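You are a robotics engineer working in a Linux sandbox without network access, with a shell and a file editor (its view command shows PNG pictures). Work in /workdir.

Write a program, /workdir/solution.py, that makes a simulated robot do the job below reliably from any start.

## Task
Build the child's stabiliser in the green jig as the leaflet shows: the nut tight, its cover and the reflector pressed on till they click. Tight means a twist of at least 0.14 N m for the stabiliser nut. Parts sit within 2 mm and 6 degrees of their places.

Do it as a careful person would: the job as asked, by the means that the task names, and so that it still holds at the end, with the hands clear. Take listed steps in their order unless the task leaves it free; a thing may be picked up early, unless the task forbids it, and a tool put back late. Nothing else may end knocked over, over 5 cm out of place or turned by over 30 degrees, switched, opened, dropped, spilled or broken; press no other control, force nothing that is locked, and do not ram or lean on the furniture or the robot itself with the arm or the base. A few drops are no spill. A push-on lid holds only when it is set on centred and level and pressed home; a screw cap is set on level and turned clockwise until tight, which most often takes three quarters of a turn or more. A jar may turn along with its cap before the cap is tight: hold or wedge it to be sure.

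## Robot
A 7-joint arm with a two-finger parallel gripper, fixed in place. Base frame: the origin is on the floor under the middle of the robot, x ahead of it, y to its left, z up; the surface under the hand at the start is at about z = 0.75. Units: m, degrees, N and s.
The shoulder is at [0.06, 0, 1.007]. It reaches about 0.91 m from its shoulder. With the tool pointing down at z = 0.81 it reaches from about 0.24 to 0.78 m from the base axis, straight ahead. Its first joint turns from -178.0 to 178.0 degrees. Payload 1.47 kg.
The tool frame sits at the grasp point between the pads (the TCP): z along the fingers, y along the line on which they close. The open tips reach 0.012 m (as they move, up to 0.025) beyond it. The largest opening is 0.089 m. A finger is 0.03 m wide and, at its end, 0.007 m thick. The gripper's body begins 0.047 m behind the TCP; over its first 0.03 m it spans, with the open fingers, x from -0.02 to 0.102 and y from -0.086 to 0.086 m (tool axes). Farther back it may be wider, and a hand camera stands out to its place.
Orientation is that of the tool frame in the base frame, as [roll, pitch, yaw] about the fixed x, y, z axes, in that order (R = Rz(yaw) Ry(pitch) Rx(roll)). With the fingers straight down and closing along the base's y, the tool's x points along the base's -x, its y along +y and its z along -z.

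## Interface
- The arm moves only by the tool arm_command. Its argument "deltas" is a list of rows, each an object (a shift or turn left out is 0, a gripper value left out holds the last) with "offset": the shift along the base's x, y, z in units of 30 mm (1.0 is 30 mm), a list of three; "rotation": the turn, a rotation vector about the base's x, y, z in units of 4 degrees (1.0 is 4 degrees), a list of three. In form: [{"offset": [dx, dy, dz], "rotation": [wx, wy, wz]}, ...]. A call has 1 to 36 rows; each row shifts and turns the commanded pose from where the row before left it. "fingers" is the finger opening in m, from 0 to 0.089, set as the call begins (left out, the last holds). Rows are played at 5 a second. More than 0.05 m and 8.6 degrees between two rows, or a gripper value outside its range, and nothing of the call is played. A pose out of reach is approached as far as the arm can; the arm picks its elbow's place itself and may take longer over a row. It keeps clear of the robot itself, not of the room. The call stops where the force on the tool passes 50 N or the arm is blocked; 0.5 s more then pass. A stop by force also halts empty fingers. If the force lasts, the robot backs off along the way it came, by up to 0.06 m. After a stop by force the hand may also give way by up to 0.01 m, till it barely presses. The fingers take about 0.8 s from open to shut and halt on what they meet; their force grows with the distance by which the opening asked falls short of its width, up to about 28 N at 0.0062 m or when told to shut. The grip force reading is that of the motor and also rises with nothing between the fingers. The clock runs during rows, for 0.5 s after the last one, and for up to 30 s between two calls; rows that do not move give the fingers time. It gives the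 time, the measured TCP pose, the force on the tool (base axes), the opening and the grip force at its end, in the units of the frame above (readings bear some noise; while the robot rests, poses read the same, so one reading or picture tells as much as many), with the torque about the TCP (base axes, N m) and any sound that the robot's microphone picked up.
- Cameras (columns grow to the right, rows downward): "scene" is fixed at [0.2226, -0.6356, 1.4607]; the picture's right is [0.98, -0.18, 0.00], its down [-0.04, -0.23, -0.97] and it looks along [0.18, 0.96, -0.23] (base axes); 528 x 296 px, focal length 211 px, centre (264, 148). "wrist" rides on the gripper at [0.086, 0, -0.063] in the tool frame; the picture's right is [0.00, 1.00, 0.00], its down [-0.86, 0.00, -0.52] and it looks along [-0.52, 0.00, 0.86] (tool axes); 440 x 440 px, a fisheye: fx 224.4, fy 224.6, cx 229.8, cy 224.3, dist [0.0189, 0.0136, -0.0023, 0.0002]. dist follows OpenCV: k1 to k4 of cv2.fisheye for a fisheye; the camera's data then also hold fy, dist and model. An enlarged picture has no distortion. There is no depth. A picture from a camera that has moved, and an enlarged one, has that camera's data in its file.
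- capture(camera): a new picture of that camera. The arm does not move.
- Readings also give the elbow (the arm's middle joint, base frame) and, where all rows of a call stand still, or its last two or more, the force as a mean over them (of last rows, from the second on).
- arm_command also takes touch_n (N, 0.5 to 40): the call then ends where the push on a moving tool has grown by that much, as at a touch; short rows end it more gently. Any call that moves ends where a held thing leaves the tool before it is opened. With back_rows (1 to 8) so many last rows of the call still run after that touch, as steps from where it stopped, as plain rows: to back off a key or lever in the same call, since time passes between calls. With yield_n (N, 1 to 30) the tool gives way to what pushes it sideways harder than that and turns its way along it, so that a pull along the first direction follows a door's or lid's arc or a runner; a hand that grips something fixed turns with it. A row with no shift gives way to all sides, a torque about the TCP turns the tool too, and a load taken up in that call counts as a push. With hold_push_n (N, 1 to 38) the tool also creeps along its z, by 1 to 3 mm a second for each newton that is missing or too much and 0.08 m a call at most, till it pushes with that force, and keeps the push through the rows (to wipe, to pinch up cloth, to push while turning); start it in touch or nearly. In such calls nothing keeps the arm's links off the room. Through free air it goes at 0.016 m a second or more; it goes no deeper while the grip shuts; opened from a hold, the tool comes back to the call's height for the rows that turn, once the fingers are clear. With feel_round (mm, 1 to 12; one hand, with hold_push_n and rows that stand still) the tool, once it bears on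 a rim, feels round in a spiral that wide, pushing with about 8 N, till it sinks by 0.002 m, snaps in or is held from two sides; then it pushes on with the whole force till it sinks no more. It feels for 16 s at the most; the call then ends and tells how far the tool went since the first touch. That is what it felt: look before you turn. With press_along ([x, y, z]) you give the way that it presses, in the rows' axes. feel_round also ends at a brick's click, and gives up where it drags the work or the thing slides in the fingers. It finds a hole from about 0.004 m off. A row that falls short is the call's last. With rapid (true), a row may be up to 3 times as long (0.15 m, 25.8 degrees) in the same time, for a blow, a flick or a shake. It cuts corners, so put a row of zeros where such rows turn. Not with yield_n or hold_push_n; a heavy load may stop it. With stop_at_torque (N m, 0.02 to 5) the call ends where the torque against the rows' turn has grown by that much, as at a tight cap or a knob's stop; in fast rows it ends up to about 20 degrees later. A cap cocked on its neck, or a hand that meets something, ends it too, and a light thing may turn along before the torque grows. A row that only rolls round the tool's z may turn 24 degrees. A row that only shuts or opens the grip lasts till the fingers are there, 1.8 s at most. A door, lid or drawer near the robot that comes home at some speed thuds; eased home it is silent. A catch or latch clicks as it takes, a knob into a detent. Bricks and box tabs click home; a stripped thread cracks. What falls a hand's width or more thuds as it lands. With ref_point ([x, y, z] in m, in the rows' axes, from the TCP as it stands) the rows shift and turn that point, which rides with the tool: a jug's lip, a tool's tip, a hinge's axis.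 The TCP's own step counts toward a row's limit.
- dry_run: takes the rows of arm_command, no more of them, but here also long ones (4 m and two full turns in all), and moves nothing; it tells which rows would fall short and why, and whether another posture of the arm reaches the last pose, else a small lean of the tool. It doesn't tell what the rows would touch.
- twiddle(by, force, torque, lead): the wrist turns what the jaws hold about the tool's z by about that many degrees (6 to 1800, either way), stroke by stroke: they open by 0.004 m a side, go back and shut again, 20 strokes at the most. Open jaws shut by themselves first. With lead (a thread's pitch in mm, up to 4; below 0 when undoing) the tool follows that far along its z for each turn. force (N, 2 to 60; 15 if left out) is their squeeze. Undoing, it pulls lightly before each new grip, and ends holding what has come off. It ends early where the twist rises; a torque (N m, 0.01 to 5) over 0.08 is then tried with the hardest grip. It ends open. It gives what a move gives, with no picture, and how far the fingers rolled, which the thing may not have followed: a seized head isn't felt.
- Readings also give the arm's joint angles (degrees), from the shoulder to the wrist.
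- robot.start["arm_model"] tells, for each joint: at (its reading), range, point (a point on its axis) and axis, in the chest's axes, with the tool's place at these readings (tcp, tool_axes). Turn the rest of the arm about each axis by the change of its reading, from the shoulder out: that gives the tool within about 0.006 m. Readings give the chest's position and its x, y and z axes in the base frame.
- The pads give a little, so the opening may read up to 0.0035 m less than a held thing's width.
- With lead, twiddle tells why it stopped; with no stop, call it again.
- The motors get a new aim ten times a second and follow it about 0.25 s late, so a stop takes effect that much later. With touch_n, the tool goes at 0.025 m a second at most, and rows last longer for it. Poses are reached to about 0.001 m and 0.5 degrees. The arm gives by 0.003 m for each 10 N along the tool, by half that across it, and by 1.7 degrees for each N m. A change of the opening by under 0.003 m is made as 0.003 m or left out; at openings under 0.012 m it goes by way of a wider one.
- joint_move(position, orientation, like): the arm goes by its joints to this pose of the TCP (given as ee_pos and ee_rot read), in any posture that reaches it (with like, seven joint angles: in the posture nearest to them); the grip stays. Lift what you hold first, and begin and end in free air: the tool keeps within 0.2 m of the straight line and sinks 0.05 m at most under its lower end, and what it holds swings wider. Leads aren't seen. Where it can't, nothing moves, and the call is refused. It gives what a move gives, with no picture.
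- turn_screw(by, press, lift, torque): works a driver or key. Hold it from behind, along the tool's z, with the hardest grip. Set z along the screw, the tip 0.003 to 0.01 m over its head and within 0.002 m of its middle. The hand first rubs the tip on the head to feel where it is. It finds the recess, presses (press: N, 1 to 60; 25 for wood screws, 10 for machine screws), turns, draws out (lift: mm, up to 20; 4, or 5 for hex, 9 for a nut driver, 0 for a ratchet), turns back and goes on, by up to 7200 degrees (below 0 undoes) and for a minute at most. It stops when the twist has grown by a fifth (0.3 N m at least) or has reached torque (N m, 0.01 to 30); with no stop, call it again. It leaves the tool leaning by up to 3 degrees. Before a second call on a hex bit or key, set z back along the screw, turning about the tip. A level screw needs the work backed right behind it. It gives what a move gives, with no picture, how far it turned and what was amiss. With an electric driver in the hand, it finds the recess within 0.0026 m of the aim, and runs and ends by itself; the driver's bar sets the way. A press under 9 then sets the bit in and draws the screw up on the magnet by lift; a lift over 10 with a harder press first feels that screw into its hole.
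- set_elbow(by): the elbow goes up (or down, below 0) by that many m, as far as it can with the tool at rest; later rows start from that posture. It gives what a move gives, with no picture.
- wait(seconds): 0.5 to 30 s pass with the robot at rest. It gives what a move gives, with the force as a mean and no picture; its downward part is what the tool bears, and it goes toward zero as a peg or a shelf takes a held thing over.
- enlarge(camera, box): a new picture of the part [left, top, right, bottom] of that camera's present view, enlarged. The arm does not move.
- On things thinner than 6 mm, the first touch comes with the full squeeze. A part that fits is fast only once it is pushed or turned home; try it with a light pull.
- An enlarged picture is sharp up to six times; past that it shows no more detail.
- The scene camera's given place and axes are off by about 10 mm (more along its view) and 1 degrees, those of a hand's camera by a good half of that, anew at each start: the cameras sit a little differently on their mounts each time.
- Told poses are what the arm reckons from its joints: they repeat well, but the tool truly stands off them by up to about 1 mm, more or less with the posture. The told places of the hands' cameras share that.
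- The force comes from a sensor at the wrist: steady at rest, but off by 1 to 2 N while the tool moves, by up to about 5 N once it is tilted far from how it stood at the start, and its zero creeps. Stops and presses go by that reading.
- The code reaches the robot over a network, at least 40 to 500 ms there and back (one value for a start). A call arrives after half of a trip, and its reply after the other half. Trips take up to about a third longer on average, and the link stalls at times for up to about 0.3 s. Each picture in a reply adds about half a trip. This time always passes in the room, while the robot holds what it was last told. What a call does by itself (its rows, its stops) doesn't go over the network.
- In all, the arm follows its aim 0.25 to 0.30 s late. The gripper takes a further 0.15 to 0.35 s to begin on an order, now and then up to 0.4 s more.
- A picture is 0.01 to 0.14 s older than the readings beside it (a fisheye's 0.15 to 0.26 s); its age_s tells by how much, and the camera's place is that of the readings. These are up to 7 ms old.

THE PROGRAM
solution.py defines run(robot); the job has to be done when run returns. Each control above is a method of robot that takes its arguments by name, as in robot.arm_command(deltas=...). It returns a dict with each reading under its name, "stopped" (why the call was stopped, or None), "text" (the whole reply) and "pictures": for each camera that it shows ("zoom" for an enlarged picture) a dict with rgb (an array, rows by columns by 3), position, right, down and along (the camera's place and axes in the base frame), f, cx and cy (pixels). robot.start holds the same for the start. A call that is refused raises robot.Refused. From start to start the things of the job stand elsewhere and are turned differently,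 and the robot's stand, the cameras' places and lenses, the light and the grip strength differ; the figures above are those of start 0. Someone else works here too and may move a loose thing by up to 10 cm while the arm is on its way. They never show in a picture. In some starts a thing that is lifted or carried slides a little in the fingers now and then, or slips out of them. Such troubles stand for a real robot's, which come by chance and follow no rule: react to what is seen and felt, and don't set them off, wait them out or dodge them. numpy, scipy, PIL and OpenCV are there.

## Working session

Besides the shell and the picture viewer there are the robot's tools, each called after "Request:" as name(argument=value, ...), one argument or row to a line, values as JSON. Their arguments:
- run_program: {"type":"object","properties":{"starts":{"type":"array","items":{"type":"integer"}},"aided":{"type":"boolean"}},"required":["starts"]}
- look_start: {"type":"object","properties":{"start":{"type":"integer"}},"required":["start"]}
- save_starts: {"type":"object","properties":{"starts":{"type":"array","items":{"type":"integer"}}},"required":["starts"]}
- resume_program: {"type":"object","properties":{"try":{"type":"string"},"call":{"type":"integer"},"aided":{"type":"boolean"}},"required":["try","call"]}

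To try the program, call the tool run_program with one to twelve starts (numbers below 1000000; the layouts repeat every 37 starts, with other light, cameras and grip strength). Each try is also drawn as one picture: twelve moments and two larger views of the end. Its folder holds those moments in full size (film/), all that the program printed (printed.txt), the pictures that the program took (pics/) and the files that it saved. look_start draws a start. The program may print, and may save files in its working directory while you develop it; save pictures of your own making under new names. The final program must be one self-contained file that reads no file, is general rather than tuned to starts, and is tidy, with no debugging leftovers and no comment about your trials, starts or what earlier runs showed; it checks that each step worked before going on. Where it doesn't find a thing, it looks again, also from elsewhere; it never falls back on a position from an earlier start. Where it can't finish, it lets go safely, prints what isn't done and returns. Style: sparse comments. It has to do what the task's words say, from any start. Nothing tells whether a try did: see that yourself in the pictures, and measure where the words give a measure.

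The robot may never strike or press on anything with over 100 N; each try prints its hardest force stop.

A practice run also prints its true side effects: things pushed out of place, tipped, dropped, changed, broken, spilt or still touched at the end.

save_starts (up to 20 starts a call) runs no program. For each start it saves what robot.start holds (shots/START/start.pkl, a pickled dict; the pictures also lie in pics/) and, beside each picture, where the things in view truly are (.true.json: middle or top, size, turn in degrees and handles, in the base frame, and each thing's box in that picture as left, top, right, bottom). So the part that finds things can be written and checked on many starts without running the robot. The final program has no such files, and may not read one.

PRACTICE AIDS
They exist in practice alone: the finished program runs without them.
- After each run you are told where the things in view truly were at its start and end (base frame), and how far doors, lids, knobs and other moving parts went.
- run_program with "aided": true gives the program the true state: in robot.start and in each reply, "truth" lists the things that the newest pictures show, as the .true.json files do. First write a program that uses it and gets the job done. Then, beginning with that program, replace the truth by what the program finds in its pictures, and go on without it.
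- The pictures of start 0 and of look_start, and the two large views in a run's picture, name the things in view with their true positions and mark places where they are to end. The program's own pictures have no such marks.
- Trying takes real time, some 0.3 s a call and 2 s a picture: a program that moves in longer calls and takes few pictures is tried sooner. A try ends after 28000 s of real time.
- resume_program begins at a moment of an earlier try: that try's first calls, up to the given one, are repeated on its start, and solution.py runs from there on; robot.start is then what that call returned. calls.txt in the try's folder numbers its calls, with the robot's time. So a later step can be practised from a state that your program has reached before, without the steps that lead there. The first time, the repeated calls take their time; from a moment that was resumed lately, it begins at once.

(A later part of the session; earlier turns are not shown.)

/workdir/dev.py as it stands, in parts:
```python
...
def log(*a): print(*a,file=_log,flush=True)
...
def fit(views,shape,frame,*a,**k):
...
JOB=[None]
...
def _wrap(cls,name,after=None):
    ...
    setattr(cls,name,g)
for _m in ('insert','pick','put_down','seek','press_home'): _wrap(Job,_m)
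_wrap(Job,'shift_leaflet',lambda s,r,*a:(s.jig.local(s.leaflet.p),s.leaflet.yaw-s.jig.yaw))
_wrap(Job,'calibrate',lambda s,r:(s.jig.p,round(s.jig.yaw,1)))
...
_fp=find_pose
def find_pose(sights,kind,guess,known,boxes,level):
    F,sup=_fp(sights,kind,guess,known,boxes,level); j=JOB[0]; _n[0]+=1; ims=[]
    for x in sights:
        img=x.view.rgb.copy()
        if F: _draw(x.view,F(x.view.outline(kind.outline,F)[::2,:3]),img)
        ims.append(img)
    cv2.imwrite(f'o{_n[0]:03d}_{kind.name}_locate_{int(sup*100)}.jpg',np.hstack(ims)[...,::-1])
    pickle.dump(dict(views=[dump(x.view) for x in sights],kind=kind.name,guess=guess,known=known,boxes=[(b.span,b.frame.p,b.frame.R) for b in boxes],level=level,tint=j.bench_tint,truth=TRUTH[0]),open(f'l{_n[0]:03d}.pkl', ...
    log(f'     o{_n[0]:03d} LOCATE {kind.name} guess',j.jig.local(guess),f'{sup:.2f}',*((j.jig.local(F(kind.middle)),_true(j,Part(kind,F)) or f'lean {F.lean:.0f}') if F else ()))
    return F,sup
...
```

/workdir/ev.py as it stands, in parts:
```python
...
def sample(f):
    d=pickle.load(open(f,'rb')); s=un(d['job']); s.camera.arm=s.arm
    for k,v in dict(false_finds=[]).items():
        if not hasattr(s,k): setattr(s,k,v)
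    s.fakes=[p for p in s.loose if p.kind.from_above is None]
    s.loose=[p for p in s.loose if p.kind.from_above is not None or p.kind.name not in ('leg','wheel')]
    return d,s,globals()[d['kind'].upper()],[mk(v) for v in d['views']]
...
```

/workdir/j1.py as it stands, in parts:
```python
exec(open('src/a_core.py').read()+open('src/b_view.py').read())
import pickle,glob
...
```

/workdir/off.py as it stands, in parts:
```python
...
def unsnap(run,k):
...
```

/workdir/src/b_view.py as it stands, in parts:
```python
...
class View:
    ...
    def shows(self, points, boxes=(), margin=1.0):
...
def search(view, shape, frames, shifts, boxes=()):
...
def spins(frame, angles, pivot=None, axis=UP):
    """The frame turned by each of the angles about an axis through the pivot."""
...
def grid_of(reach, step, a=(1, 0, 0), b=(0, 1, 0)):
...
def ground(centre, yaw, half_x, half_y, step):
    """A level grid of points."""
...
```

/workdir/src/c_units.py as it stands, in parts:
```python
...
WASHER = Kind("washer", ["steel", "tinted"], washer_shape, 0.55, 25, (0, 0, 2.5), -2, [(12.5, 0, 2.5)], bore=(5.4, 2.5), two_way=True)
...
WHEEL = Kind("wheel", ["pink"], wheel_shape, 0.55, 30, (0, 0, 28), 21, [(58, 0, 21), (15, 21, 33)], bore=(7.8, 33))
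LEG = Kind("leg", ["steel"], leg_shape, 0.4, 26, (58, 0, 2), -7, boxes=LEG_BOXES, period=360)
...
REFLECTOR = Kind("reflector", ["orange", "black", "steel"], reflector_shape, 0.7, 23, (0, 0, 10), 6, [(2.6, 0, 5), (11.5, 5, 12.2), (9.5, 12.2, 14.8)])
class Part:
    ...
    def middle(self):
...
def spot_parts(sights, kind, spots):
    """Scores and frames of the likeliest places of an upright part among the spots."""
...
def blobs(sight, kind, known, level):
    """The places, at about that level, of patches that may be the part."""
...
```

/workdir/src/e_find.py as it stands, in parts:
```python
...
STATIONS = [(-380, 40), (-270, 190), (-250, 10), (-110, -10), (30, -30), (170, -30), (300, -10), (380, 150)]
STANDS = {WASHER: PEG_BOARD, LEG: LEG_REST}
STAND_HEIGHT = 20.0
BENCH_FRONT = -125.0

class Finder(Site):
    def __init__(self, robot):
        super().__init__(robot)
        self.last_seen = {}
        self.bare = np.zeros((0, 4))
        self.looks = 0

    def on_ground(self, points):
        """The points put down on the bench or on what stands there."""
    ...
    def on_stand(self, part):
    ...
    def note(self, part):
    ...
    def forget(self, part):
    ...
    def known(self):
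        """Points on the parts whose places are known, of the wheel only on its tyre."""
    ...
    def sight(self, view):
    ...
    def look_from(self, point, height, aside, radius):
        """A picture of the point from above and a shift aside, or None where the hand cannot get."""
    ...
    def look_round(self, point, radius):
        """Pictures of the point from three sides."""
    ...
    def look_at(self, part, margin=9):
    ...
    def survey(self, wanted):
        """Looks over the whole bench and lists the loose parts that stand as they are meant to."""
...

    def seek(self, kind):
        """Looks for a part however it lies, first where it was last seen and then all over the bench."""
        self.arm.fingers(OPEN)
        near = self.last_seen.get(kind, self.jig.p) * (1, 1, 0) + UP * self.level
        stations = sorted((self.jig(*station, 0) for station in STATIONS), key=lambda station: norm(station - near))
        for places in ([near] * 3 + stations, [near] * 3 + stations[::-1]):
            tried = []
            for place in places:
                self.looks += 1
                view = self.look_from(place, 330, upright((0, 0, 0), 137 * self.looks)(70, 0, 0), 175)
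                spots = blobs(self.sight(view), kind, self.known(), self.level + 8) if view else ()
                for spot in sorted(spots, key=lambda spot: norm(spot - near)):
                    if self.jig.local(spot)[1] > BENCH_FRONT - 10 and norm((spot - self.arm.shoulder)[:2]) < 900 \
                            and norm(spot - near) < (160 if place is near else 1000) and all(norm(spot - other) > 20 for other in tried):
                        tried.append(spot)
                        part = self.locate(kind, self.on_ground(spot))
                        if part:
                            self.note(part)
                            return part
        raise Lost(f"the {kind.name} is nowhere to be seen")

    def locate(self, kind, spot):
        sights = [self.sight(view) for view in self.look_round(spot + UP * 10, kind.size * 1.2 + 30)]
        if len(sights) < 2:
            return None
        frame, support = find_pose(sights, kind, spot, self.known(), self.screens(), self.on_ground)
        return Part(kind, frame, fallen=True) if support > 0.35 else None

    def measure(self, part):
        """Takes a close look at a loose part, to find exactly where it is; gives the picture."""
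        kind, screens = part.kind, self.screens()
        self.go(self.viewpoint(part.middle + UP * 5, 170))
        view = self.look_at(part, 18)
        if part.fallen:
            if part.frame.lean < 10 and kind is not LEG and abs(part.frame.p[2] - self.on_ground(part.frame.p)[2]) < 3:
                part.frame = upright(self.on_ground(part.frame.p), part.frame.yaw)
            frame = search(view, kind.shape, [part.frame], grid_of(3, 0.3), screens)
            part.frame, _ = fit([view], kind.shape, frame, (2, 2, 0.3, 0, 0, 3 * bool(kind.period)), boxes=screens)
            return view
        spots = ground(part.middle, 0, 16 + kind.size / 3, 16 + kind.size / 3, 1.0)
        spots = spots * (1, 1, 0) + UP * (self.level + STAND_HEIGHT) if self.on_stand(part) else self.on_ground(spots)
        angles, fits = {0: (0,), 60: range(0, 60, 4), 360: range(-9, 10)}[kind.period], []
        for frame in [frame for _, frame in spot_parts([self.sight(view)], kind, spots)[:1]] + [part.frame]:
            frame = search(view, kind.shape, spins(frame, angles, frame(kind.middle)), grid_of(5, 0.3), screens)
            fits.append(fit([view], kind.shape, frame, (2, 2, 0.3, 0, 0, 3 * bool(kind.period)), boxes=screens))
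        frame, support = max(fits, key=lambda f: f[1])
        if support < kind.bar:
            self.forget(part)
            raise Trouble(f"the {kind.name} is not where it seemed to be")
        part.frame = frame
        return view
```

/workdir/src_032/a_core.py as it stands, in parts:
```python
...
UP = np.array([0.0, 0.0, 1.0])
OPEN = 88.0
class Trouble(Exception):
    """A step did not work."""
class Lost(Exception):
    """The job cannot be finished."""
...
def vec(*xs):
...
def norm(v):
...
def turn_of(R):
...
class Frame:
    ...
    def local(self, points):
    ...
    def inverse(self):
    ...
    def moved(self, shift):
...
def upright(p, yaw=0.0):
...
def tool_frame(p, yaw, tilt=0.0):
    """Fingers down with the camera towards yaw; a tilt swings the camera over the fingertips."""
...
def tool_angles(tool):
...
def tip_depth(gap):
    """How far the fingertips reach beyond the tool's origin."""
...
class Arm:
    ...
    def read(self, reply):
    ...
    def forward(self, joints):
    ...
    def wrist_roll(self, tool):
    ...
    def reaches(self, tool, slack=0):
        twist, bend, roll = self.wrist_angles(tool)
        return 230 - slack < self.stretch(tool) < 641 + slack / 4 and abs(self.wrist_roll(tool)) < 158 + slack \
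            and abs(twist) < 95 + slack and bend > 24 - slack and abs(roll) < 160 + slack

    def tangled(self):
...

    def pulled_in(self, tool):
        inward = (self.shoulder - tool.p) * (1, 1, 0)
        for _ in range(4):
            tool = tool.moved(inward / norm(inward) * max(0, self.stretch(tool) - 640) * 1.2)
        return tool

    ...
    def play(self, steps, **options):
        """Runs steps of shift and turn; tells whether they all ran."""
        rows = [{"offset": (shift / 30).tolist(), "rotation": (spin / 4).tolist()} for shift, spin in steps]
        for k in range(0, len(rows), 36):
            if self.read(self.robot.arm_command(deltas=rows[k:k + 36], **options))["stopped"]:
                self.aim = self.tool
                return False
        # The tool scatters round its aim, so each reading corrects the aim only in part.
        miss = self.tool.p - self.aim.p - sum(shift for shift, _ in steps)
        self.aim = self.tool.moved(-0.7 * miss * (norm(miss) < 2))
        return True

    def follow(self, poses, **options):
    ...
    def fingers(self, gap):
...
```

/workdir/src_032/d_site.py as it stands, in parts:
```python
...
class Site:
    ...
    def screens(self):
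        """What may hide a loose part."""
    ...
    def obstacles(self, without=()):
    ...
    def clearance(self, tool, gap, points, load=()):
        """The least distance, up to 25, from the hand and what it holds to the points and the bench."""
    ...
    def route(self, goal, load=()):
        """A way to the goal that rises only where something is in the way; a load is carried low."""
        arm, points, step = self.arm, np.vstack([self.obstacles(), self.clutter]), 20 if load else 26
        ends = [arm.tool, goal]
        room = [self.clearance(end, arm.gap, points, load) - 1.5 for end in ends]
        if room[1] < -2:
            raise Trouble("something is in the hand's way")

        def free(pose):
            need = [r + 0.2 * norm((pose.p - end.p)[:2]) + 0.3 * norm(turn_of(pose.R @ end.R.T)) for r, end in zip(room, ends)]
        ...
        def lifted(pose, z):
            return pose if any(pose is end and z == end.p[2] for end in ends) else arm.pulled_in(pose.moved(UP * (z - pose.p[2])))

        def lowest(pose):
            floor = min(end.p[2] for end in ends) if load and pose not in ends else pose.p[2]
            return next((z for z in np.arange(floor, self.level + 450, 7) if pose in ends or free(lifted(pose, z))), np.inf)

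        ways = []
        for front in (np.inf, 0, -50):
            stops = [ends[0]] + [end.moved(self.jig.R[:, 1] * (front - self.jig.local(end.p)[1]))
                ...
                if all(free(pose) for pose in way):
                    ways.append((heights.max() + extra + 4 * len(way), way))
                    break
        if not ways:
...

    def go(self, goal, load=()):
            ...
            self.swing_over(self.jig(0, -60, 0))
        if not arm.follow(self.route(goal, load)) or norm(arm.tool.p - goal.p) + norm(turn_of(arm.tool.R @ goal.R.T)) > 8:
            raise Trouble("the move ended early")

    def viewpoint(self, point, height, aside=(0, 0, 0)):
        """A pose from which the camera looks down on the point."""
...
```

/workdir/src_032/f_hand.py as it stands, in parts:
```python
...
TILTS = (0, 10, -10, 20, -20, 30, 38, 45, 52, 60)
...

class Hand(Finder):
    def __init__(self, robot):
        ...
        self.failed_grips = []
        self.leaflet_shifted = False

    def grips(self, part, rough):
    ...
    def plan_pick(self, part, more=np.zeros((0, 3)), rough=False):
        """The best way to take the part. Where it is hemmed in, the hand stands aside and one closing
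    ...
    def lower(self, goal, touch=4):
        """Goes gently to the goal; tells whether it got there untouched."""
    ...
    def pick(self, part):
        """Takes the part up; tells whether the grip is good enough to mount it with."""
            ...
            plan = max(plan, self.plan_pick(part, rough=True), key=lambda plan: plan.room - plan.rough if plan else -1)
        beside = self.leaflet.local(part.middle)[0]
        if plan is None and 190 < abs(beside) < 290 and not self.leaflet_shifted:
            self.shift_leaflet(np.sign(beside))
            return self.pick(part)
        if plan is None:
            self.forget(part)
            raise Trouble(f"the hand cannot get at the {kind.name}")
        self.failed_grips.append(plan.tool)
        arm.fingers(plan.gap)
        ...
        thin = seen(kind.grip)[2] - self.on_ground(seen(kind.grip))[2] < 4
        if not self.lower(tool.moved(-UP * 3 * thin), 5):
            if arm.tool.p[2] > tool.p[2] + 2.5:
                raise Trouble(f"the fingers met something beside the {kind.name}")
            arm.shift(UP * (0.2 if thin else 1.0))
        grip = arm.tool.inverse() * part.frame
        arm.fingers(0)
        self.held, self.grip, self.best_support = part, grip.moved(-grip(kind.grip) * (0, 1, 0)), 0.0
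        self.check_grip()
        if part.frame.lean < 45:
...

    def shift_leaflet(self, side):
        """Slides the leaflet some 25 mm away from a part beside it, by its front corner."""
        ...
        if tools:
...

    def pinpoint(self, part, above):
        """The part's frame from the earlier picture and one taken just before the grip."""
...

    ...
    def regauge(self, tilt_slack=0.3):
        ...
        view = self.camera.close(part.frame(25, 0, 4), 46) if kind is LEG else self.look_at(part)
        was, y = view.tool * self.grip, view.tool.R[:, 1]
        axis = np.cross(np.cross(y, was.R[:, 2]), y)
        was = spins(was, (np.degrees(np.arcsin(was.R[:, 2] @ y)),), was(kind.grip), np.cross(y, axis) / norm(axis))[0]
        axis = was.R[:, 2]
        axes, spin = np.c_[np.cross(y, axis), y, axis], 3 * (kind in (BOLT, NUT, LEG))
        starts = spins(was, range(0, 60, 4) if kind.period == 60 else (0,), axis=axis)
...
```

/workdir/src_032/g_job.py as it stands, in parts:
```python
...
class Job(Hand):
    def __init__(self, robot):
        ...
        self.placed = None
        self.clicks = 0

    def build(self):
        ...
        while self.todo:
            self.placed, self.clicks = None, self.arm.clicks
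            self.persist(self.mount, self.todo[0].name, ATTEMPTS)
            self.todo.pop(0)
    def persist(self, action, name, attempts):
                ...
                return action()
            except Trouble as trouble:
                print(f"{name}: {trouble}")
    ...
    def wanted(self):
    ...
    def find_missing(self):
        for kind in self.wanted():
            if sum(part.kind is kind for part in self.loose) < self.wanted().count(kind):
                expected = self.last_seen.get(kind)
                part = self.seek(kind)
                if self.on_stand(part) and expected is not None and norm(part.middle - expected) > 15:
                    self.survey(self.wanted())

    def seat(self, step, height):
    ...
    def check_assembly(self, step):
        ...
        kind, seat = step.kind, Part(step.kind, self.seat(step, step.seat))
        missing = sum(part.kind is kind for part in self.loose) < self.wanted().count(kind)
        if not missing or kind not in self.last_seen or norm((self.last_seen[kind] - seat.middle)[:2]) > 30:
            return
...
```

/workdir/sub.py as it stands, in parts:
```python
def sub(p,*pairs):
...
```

View /workdir/pics/a.png

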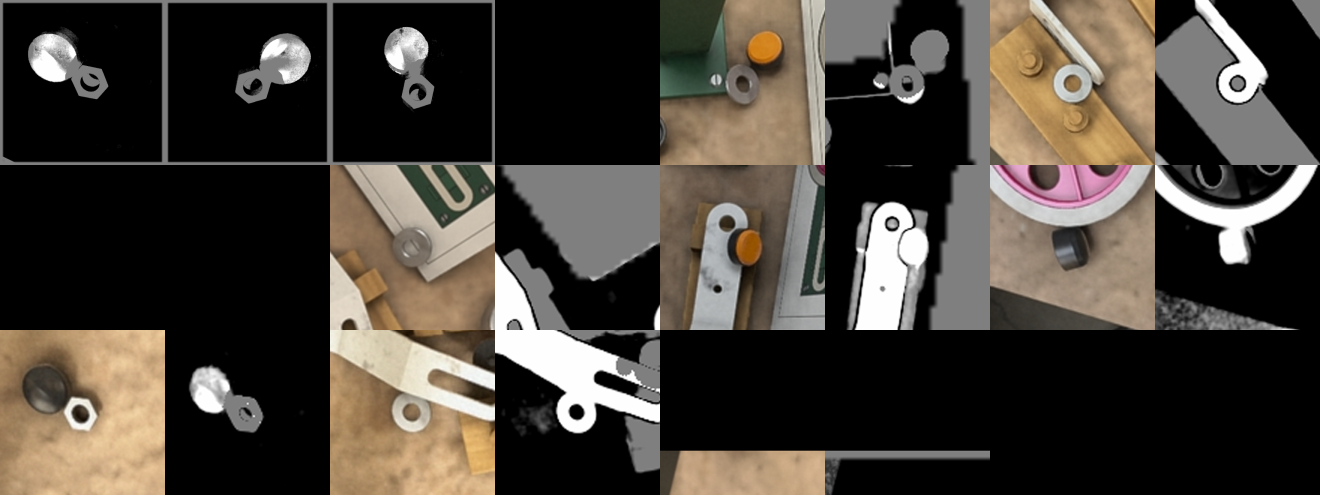

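```bash
cd /workdir && python3 - <<'E'
from sub import sub
sub('src/a_core.py',
('''        rows = [{"offset": (shift / 30).tolist(), "rotation": (spin / 4).tolist()} for shift, spin in steps]
''','''        rows = []
        for shift, spin in steps:
            n = int(max(norm(shift) / 49, norm(spin) / 8.5)) + 1
            rows += [{"offset": (shift / n / 30).tolist(), "rotation": (spin / n / 4).tolist()}] * n
'''),
('''            and abs(twist) < 95 + slack and bend > 24 - slack and abs(roll) < 160 + slack
''','''            and abs(twist) < 95 + slack and bend > 24 - slack and abs(roll) < 160 + slack and tool_angles(tool)[1] < 72 + slack / 4
'''),
('''    def pulled_in(self, tool):''','''    def raise_elbow(self):
        """The arm lets its elbow sink sideways to spare the wrist, which brings the forearm near the bench."""
        elbow, wrist = self.forward(self.joints)[1][3:5] - self.shoulder
        if abs(np.cross(wrist, elbow)[2]) / norm(wrist[:2]) > 120 and elbow[2] < 170:
            self.read(self.robot.set_elbow(by=0.25))

    def pulled_in(self, tool):'''))
sub('src/d_site.py',
('''        if not arm.follow(self.route(goal, load)) or norm(arm.tool.p - goal.p) + norm(turn_of(arm.tool.R @ goal.R.T)) > 8:
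            raise Trouble("the move ended early")
''','''        way = self.route(goal, load)
        rows = 7 if max(tool_angles(pose)[1] for pose in way) > 40 else 34
        for k in range(0, len(way), rows):
            arm.raise_elbow()
            if not arm.follow(way[k:k + rows]):
                break
        if norm(arm.tool.p - goal.p) + norm(turn_of(arm.tool.R @ goal.R.T)) > 8 or arm.reply["stopped"]:
            raise Trouble("the move ended early")
'''),
("for front in (np.inf, 0, -50):","for front in (np.inf, 0, -50, -75, -92) if load else (np.inf, 0, -50):"),
("ways.append((heights.max() + extra + 4 * len(way), way))",
 "drops = np.array([pose.p[2] for pose in way]) - min(end.p[2] for end in ends)\n                    ways.append(((drops + 25).sum() if load else drops.max() + 4 * len(way), way))"),
('''"""A way to the goal that rises only where something is in the way; a load is carried low."""''','''"""A way to the goal that rises only where something is in the way; a load is carried as low as can be."""'''))
sub('src/e_find.py',("BENCH_FRONT = -125.0","BENCH_FRONT = -121.0"),
("STANDS = {","FAR_STATIONS = [(520, -20), (540, 150), (-480, 0), (-440, 220)]\nSTANDS = {"),
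("        self.looks = 0\n","        self.looks = 0\n        self.finds = []\n"),
('''        self.go(self.viewpoint(part.middle + UP * 5, 170))
        view = self.look_at(part, 18)
        if part.fallen:
            if part.frame.lean < 10 and kind is not LEG and abs(part.frame.p[2] - self.on_ground(part.frame.p)[2]) < 3:
                part.frame = upright(self.on_ground(part.frame.p), part.frame.yaw)
            frame = search(view, kind.shape, [part.frame], grid_of(3, 0.3), screens)
            part.frame, _ = fit([view], kind.shape, frame, (2, 2, 0.3, 0, 0, 3 * bool(kind.period)), boxes=screens)
            return view
        spots = ground(part.middle, 0, 16 + kind.size / 3, 16 + kind.size / 3, 1.0)
        spots = spots * (1, 1, 0) + UP * (self.level + STAND_HEIGHT) if self.on_stand(part) else self.on_ground(spots)
        angles, fits = {0: (0,), 60: range(0, 60, 4), 360: range(-9, 10)}[kind.period], []
        for frame in [frame for _, frame in spot_parts([self.sight(view)], kind, spots)[:1]] + [part.frame]:
''','''        self.go(self.viewpoint(part.middle + UP * 5, 170))
        view = self.look_at(part, 18)
        frames, angles, fits = [part.frame], (0,), []
        if not part.fallen:
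            spots = ground(part.middle, 0, 16 + kind.size / 3, 16 + kind.size / 3, 1.0)
            spots = spots * (1, 1, 0) + UP * (self.level + STAND_HEIGHT) if self.on_stand(part) else self.on_ground(spots)
            frames += [frame for _, frame in spot_parts([self.sight(view)], kind, spots)[:1]]
            angles = {0: (0,), 60: range(0, 60, 4), 360: range(-9, 10)}[kind.period]
        for frame in frames:
'''),
("        if support < kind.bar:\n            self.forget(part)","        if support < (0.33 if part.fallen else kind.bar):\n            self.forget(part)"))
s=open('src/e_find.py').read()
i=s.index('    def seek('); j=s.index('    def measure(')
s=s[:i]+'''    def seek(self, kind):
        """Looks for a part however it lies, first where it was last seen and then all over the bench.
        A find that has led nowhere before counts for less."""
        self.arm.fingers(OPEN)
        near = self.last_seen.get(kind, self.jig.p) * (1, 1, 0) + UP * self.level
        finds = [(0.33, None)]
        for spot in self.suspects(kind, near):
            part, support = self.locate(kind, spot)
            if part:
                before = sum(norm(part.middle - find) < 6 for find in self.finds)
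                finds.append((support - min(0.06 * before, max(0, support - 0.36)), part))
                if finds[-1][0] > (0.4 if kind is WHEEL else 0.5):
                    break
        _, part = max(finds, key=lambda find: find[0])
        if part:
            self.finds.append(part.middle)
            self.note(part)
        return part

    def suspects(self, kind, near):
        """Goes from view to view and gives each new spot at which something of the part's colour shows."""
        stations = sorted((self.jig(*station, 0) for station in STATIONS + FAR_STATIONS), key=lambda station: norm(station - near))
        tried = []
        for place in [near] * 3 + stations:
            self.looks += 1
            view = self.look_from(place, 330, upright((0, 0, 0), 137 * self.looks)(70, 0, 0), 175)
            spots = blobs(self.sight(view), kind, self.known(), self.level + 8) if view else ()
            for spot in sorted(spots, key=lambda spot: norm(spot - near)):
                if self.jig.local(spot)[1] > BENCH_FRONT - 10 and norm((spot - self.arm.shoulder)[:2]) < 900 \\
                        and norm(spot - place) < 180 and all(norm(spot - other) > 20 for other in tried):
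                    tried.append(spot)
                    yield self.on_ground(spot)

    def locate(self, kind, spot):
        sights = [self.sight(view) for view in self.look_round(spot + UP * 10, kind.size * 1.2 + 30)]
        frame, support = find_pose(sights, kind, spot, self.known(), self.screens(), self.on_ground) if len(sights) > 1 else (None, 0)
        return frame and Part(kind, frame, fallen=True), support

'''+s[j:]
open('src/e_find.py','w').write(s)
sub('src/g_job.py',
('''        for kind in self.wanted():
            if sum(part.kind is kind for part in self.loose) < self.wanted().count(kind):
                expected = self.last_seen.get(kind)
                part = self.seek(kind)
                if self.on_stand(part) and expected is not None and norm(part.middle - expected) > 15:
                    self.survey(self.wanted())
''','''        """Where a search finds nothing or a stand has moved, the whole bench is taken in anew."""
        for _ in range(4):
            kind = next((kind for kind in self.wanted() if self.lacks(kind)), None)
            if kind is None:
                return
            expected, part = self.last_seen.get(kind), self.seek(kind)
            self.vain_searches += part is None
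            if self.vain_searches > 2:
                raise Lost(f"the {kind.name} is nowhere to be seen")
            if part is None or self.on_stand(part) and expected is not None and norm(part.middle - expected) > 15:
                self.survey(self.wanted())
        raise Trouble("parts are missing")

    def lacks(self, kind):
        return sum(part.kind is kind for part in self.loose) < self.wanted().count(kind)
'''),
('''        missing = sum(part.kind is kind for part in self.loose) < self.wanted().count(kind)
        if not missing or kind''','''        if not self.lacks(kind) or kind'''),
("        self.clicks = 0\n","        self.clicks = self.vain_searches = 0\n"),
("            self.placed, self.clicks = None, self.arm.clicks\n","            self.placed, self.clicks, self.vain_searches = None, self.arm.clicks, 0\n"),
("            except Trouble as trouble:","            except (Trouble, self.arm.robot.Refused) as trouble:"))
s=open('src/f_hand.py').read()
i=s.index('    def shift_leaflet('); j=s.index('    def pinpoint(')
s=s[:i]+'''    def plan_drag(self, part):
        """The shut hand's pose on top of the part and a free way along which to draw it into the open, or None."""
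        arm, own, points = self.arm, part.points(), self.obstacles([part])
        points = points[norm(points - part.middle) < 420]
        walls = cKDTree(points[points[:, 2] > own[:, 2].min() + 2])
        tall = cKDTree(points[points[:, 2] > own[:, 2].min() + 12, :2])
        top, options = own[own[:, 2] > own[:, 2].max() - 1.5], []
        for heading, length in product(range(0, 360, 20), (45, 25)):
            way = upright((0, 0, 0), heading)(length, 0, 0)
            rooms = [walls.query(own + way * share)[0].min() for share in (0, 0.2, 0.5, 1)]
            if min(rooms) > min(rooms[0] - 0.5, 4) and self.jig.local(own + way)[:, 1].min() > BENCH_FRONT + 20:
                gain = min(tall.query((part.middle + way)[:2])[0], 70) - norm(part.middle + way - arm.shoulder) / 10
                for point in (top.mean(0), (top.mean(0) + 2 * top[np.argmax(top @ way)]) / 3):
                    for yaw, tilt in product(range(0, 360, 15), TILTS):
                        tool = tool_frame(point, yaw, tilt) * Frame((15 * np.sign(tilt), 0, -tip_depth(0)))
                        options.append((gain - abs(tilt) / 10 - abs(arm.wrist_roll(tool)) / 50, len(options), tool, way))
        for _, _, tool, way in sorted(options, reverse=True):
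            poses = [tool.moved(way * share) for share in (0, 0.5, 1)] + [arm.pulled_in(tool.moved(UP * up)) for up in (12, 30, 60)]
            if arm.reaches(tool, 10) and self.clearance(tool, 0, points[::11]) > 2 and self.clearance(tool.moved(UP * 2), 0, own) > 0 \\
                    and all(self.clearance(pose, 0, points) > 2 and arm.reaches(pose, 10) for pose in poses):
                return tool, way
        return None

    def drag(self, part):
        arm, plan = self.arm, self.plan_drag(part)
        if plan:
            tool, way = plan
            arm.fingers(0)
            self.go(tool.moved(UP * 25))
            if not self.lower(tool.moved(-UP * 8), 4) and arm.tool.p[2] < tool.p[2] + 4:
                arm.shift(way, step=3, touch_n=15)
            arm.shift(UP * 25, step=8)
        self.forget(part)

'''+s[j:]
open('src/f_hand.py','w').write(s)
sub('src/f_hand.py',("        self.leaflet_shifted = False\n",""),
('''        beside = self.leaflet.local(part.middle)[0]
        if plan is None and 190 < abs(beside) < 290 and not self.leaflet_shifted:
            self.shift_leaflet(np.sign(beside))
            return self.pick(part)
        if plan is None:
            self.forget(part)
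            raise Trouble(f"the hand cannot get at the {kind.name}")
''','''        failures = sum(norm(tool.p - part.middle) < 40 for tool in self.failed_grips)
        if plan is None or failures % 4 == 3 and plan.room < 8:
            self.failed_grips.append(part.frame)
            self.drag(part)
            raise Trouble(f"the fingers cannot close on the {kind.name} where it lay")
'''),
('''        if not self.lower(tool.moved(-UP * 3 * thin), 5):
            if arm.tool.p[2] > tool.p[2] + 2.5:
                raise Trouble(f"the fingers met something beside the {kind.name}")
            arm.shift(UP * (0.2 if thin else 1.0))
        grip = arm.tool.inverse() * part.frame
        arm.fingers(0)
        self.held, self.grip, self.best_support = part, grip.moved(-grip(kind.grip) * (0, 1, 0)), 0.0
''','''        if not self.lower(tool.moved(-UP * 7 * thin), 4):
            if arm.tool.p[2] > tool.p[2] + 2.5:
                raise Trouble(f"the fingers met something beside the {kind.name}")
            arm.shift(UP * (0.1 + max(0, tip_depth(kind.width) - tip_depth(arm.gap)) if thin else 1.0))
        grip = arm.tool.inverse() * part.frame
        arm.fingers(0)
        self.held, self.grip, self.best_support = part, squared(grip, kind), 0.0
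'''),
('''        was, y = view.tool * self.grip, view.tool.R[:, 1]
        axis = np.cross(np.cross(y, was.R[:, 2]), y)
        was = spins(was, (np.degrees(np.arcsin(was.R[:, 2] @ y)),), was(kind.grip), np.cross(y, axis) / norm(axis))[0]
        axis = was.R[:, 2]
''','''        was, y = view.tool * squared(self.grip, kind, 0), view.tool.R[:, 1]
        axis = was.R[:, 2]
'''),
('''class Hand(Finder):''','''def squared(grip, kind, centring=1):
    """The part's frame in the tool once the pads have set it square and drawn it to the middle."""
    pivot, axis = grip(kind.grip), np.cross((0, 1, 0), grip.R[:, 2])
    return spins(grip, (np.degrees(np.arcsin(grip.R[1, 2])),), pivot, axis / norm(axis))[0].moved(-pivot * (0, centring, 0))


class Hand(Finder):'''))
sub('dev.py',("_wrap(Job,'shift_leaflet',lambda s,r,*a:(s.jig.local(s.leaflet.p),s.leaflet.yaw-s.jig.yaw))","_wrap(Job,'plan_drag',lambda s,r,*a:r and (np.round(tool_angles(r[0])),s.jig.R.T@r[1]))"),
("'seek','press_home')","'seek','press_home','drag')"),
("def find_pose(sights,kind,guess,known,boxes,level):\n    F,sup=_fp(sights,kind,guess,known,boxes,level); j=JOB[0]","def find_pose(sights,kind,guess,known,boxes,floor):\n    F,sup=_fp(sights,kind,guess,known,boxes,floor); j=JOB[0]; level=j.level"))
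open('dev.py','a').write('''
_re=Arm.raise_elbow
def raise_elbow(s):
    r=s.reply; _re(s)
    if s.reply is not r: log('      ELBOW',r['elbow'],s.reply['elbow'],np.round(r['joint angles']),s.joints.round(),'dt %.1f'%(s.reply['time']-r['time']),'moved',vec(*s.reply['ee_pos'])*1e3-vec(*r['ee_pos'])*1e3)
Arm.raise_elbow=raise_elbow
''')
sub('ev.py',("dict(false_finds=[])","dict(finds=[])"))
E
./mk.sh; cat > t17.py <<'E'
exec(open('/workdir/ev.py').read().split("if __name__")[0])
s=unsnap('032_start0',8); part=Part(WASHER,upright(s.jig(104,-15.5,8)),True); s.loose.append(part)
t=time.time(); r=s.plan_drag(part); print(r and (np.round(tool_angles(r[0])),s.jig.R.T@r[1]),time.time()-t)
part.frame=part.frame.moved(r[1]); part.frame.p=s.on_ground(part.frame.p); p=s.plan_pick(part); print(p and (tool_angles(p.tool),p.room))
s=unsnap('029_start16',1); part=[p for p in s.loose if p.kind is REFLECTOR][0]; print(s.jig.local(part.middle), s.plan_pick(part), s.plan_pick(part,rough=True))
t=time.time(); r=s.plan_drag(part); print(r and (np.round(tool_angles(r[0])),s.jig.R.T@r[1]),time.time()-t)
part.frame=part.frame.moved(r[1]); p=s.plan_pick(part) or s.plan_pick(part,rough=True); print(p and (tool_angles(p.tool),p.room))
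E
python3 t17.py
```

```text
(array([-30.,   0.]), array([-19.09, -40.75,   0.  ])) 0.568091630935669
((np.float64(40.0), np.float64(0.0)), 8)Traceback (most recent call last):
  File "/workdir/t17.py", line 5, in <module>
    s=unsnap('029_start16',1); part=[p for p in s.loose if p.kind is REFLECTOR][0]; print(s.jig.local(part.middle), s.plan_pick(part), s.plan_pick(part,rough=True))
  File "<string>", line 57, in unsnap
FileNotFoundError: [Errno 2] No such file or directory: '/workdir/runs/029_start16/s1.pkl'
```

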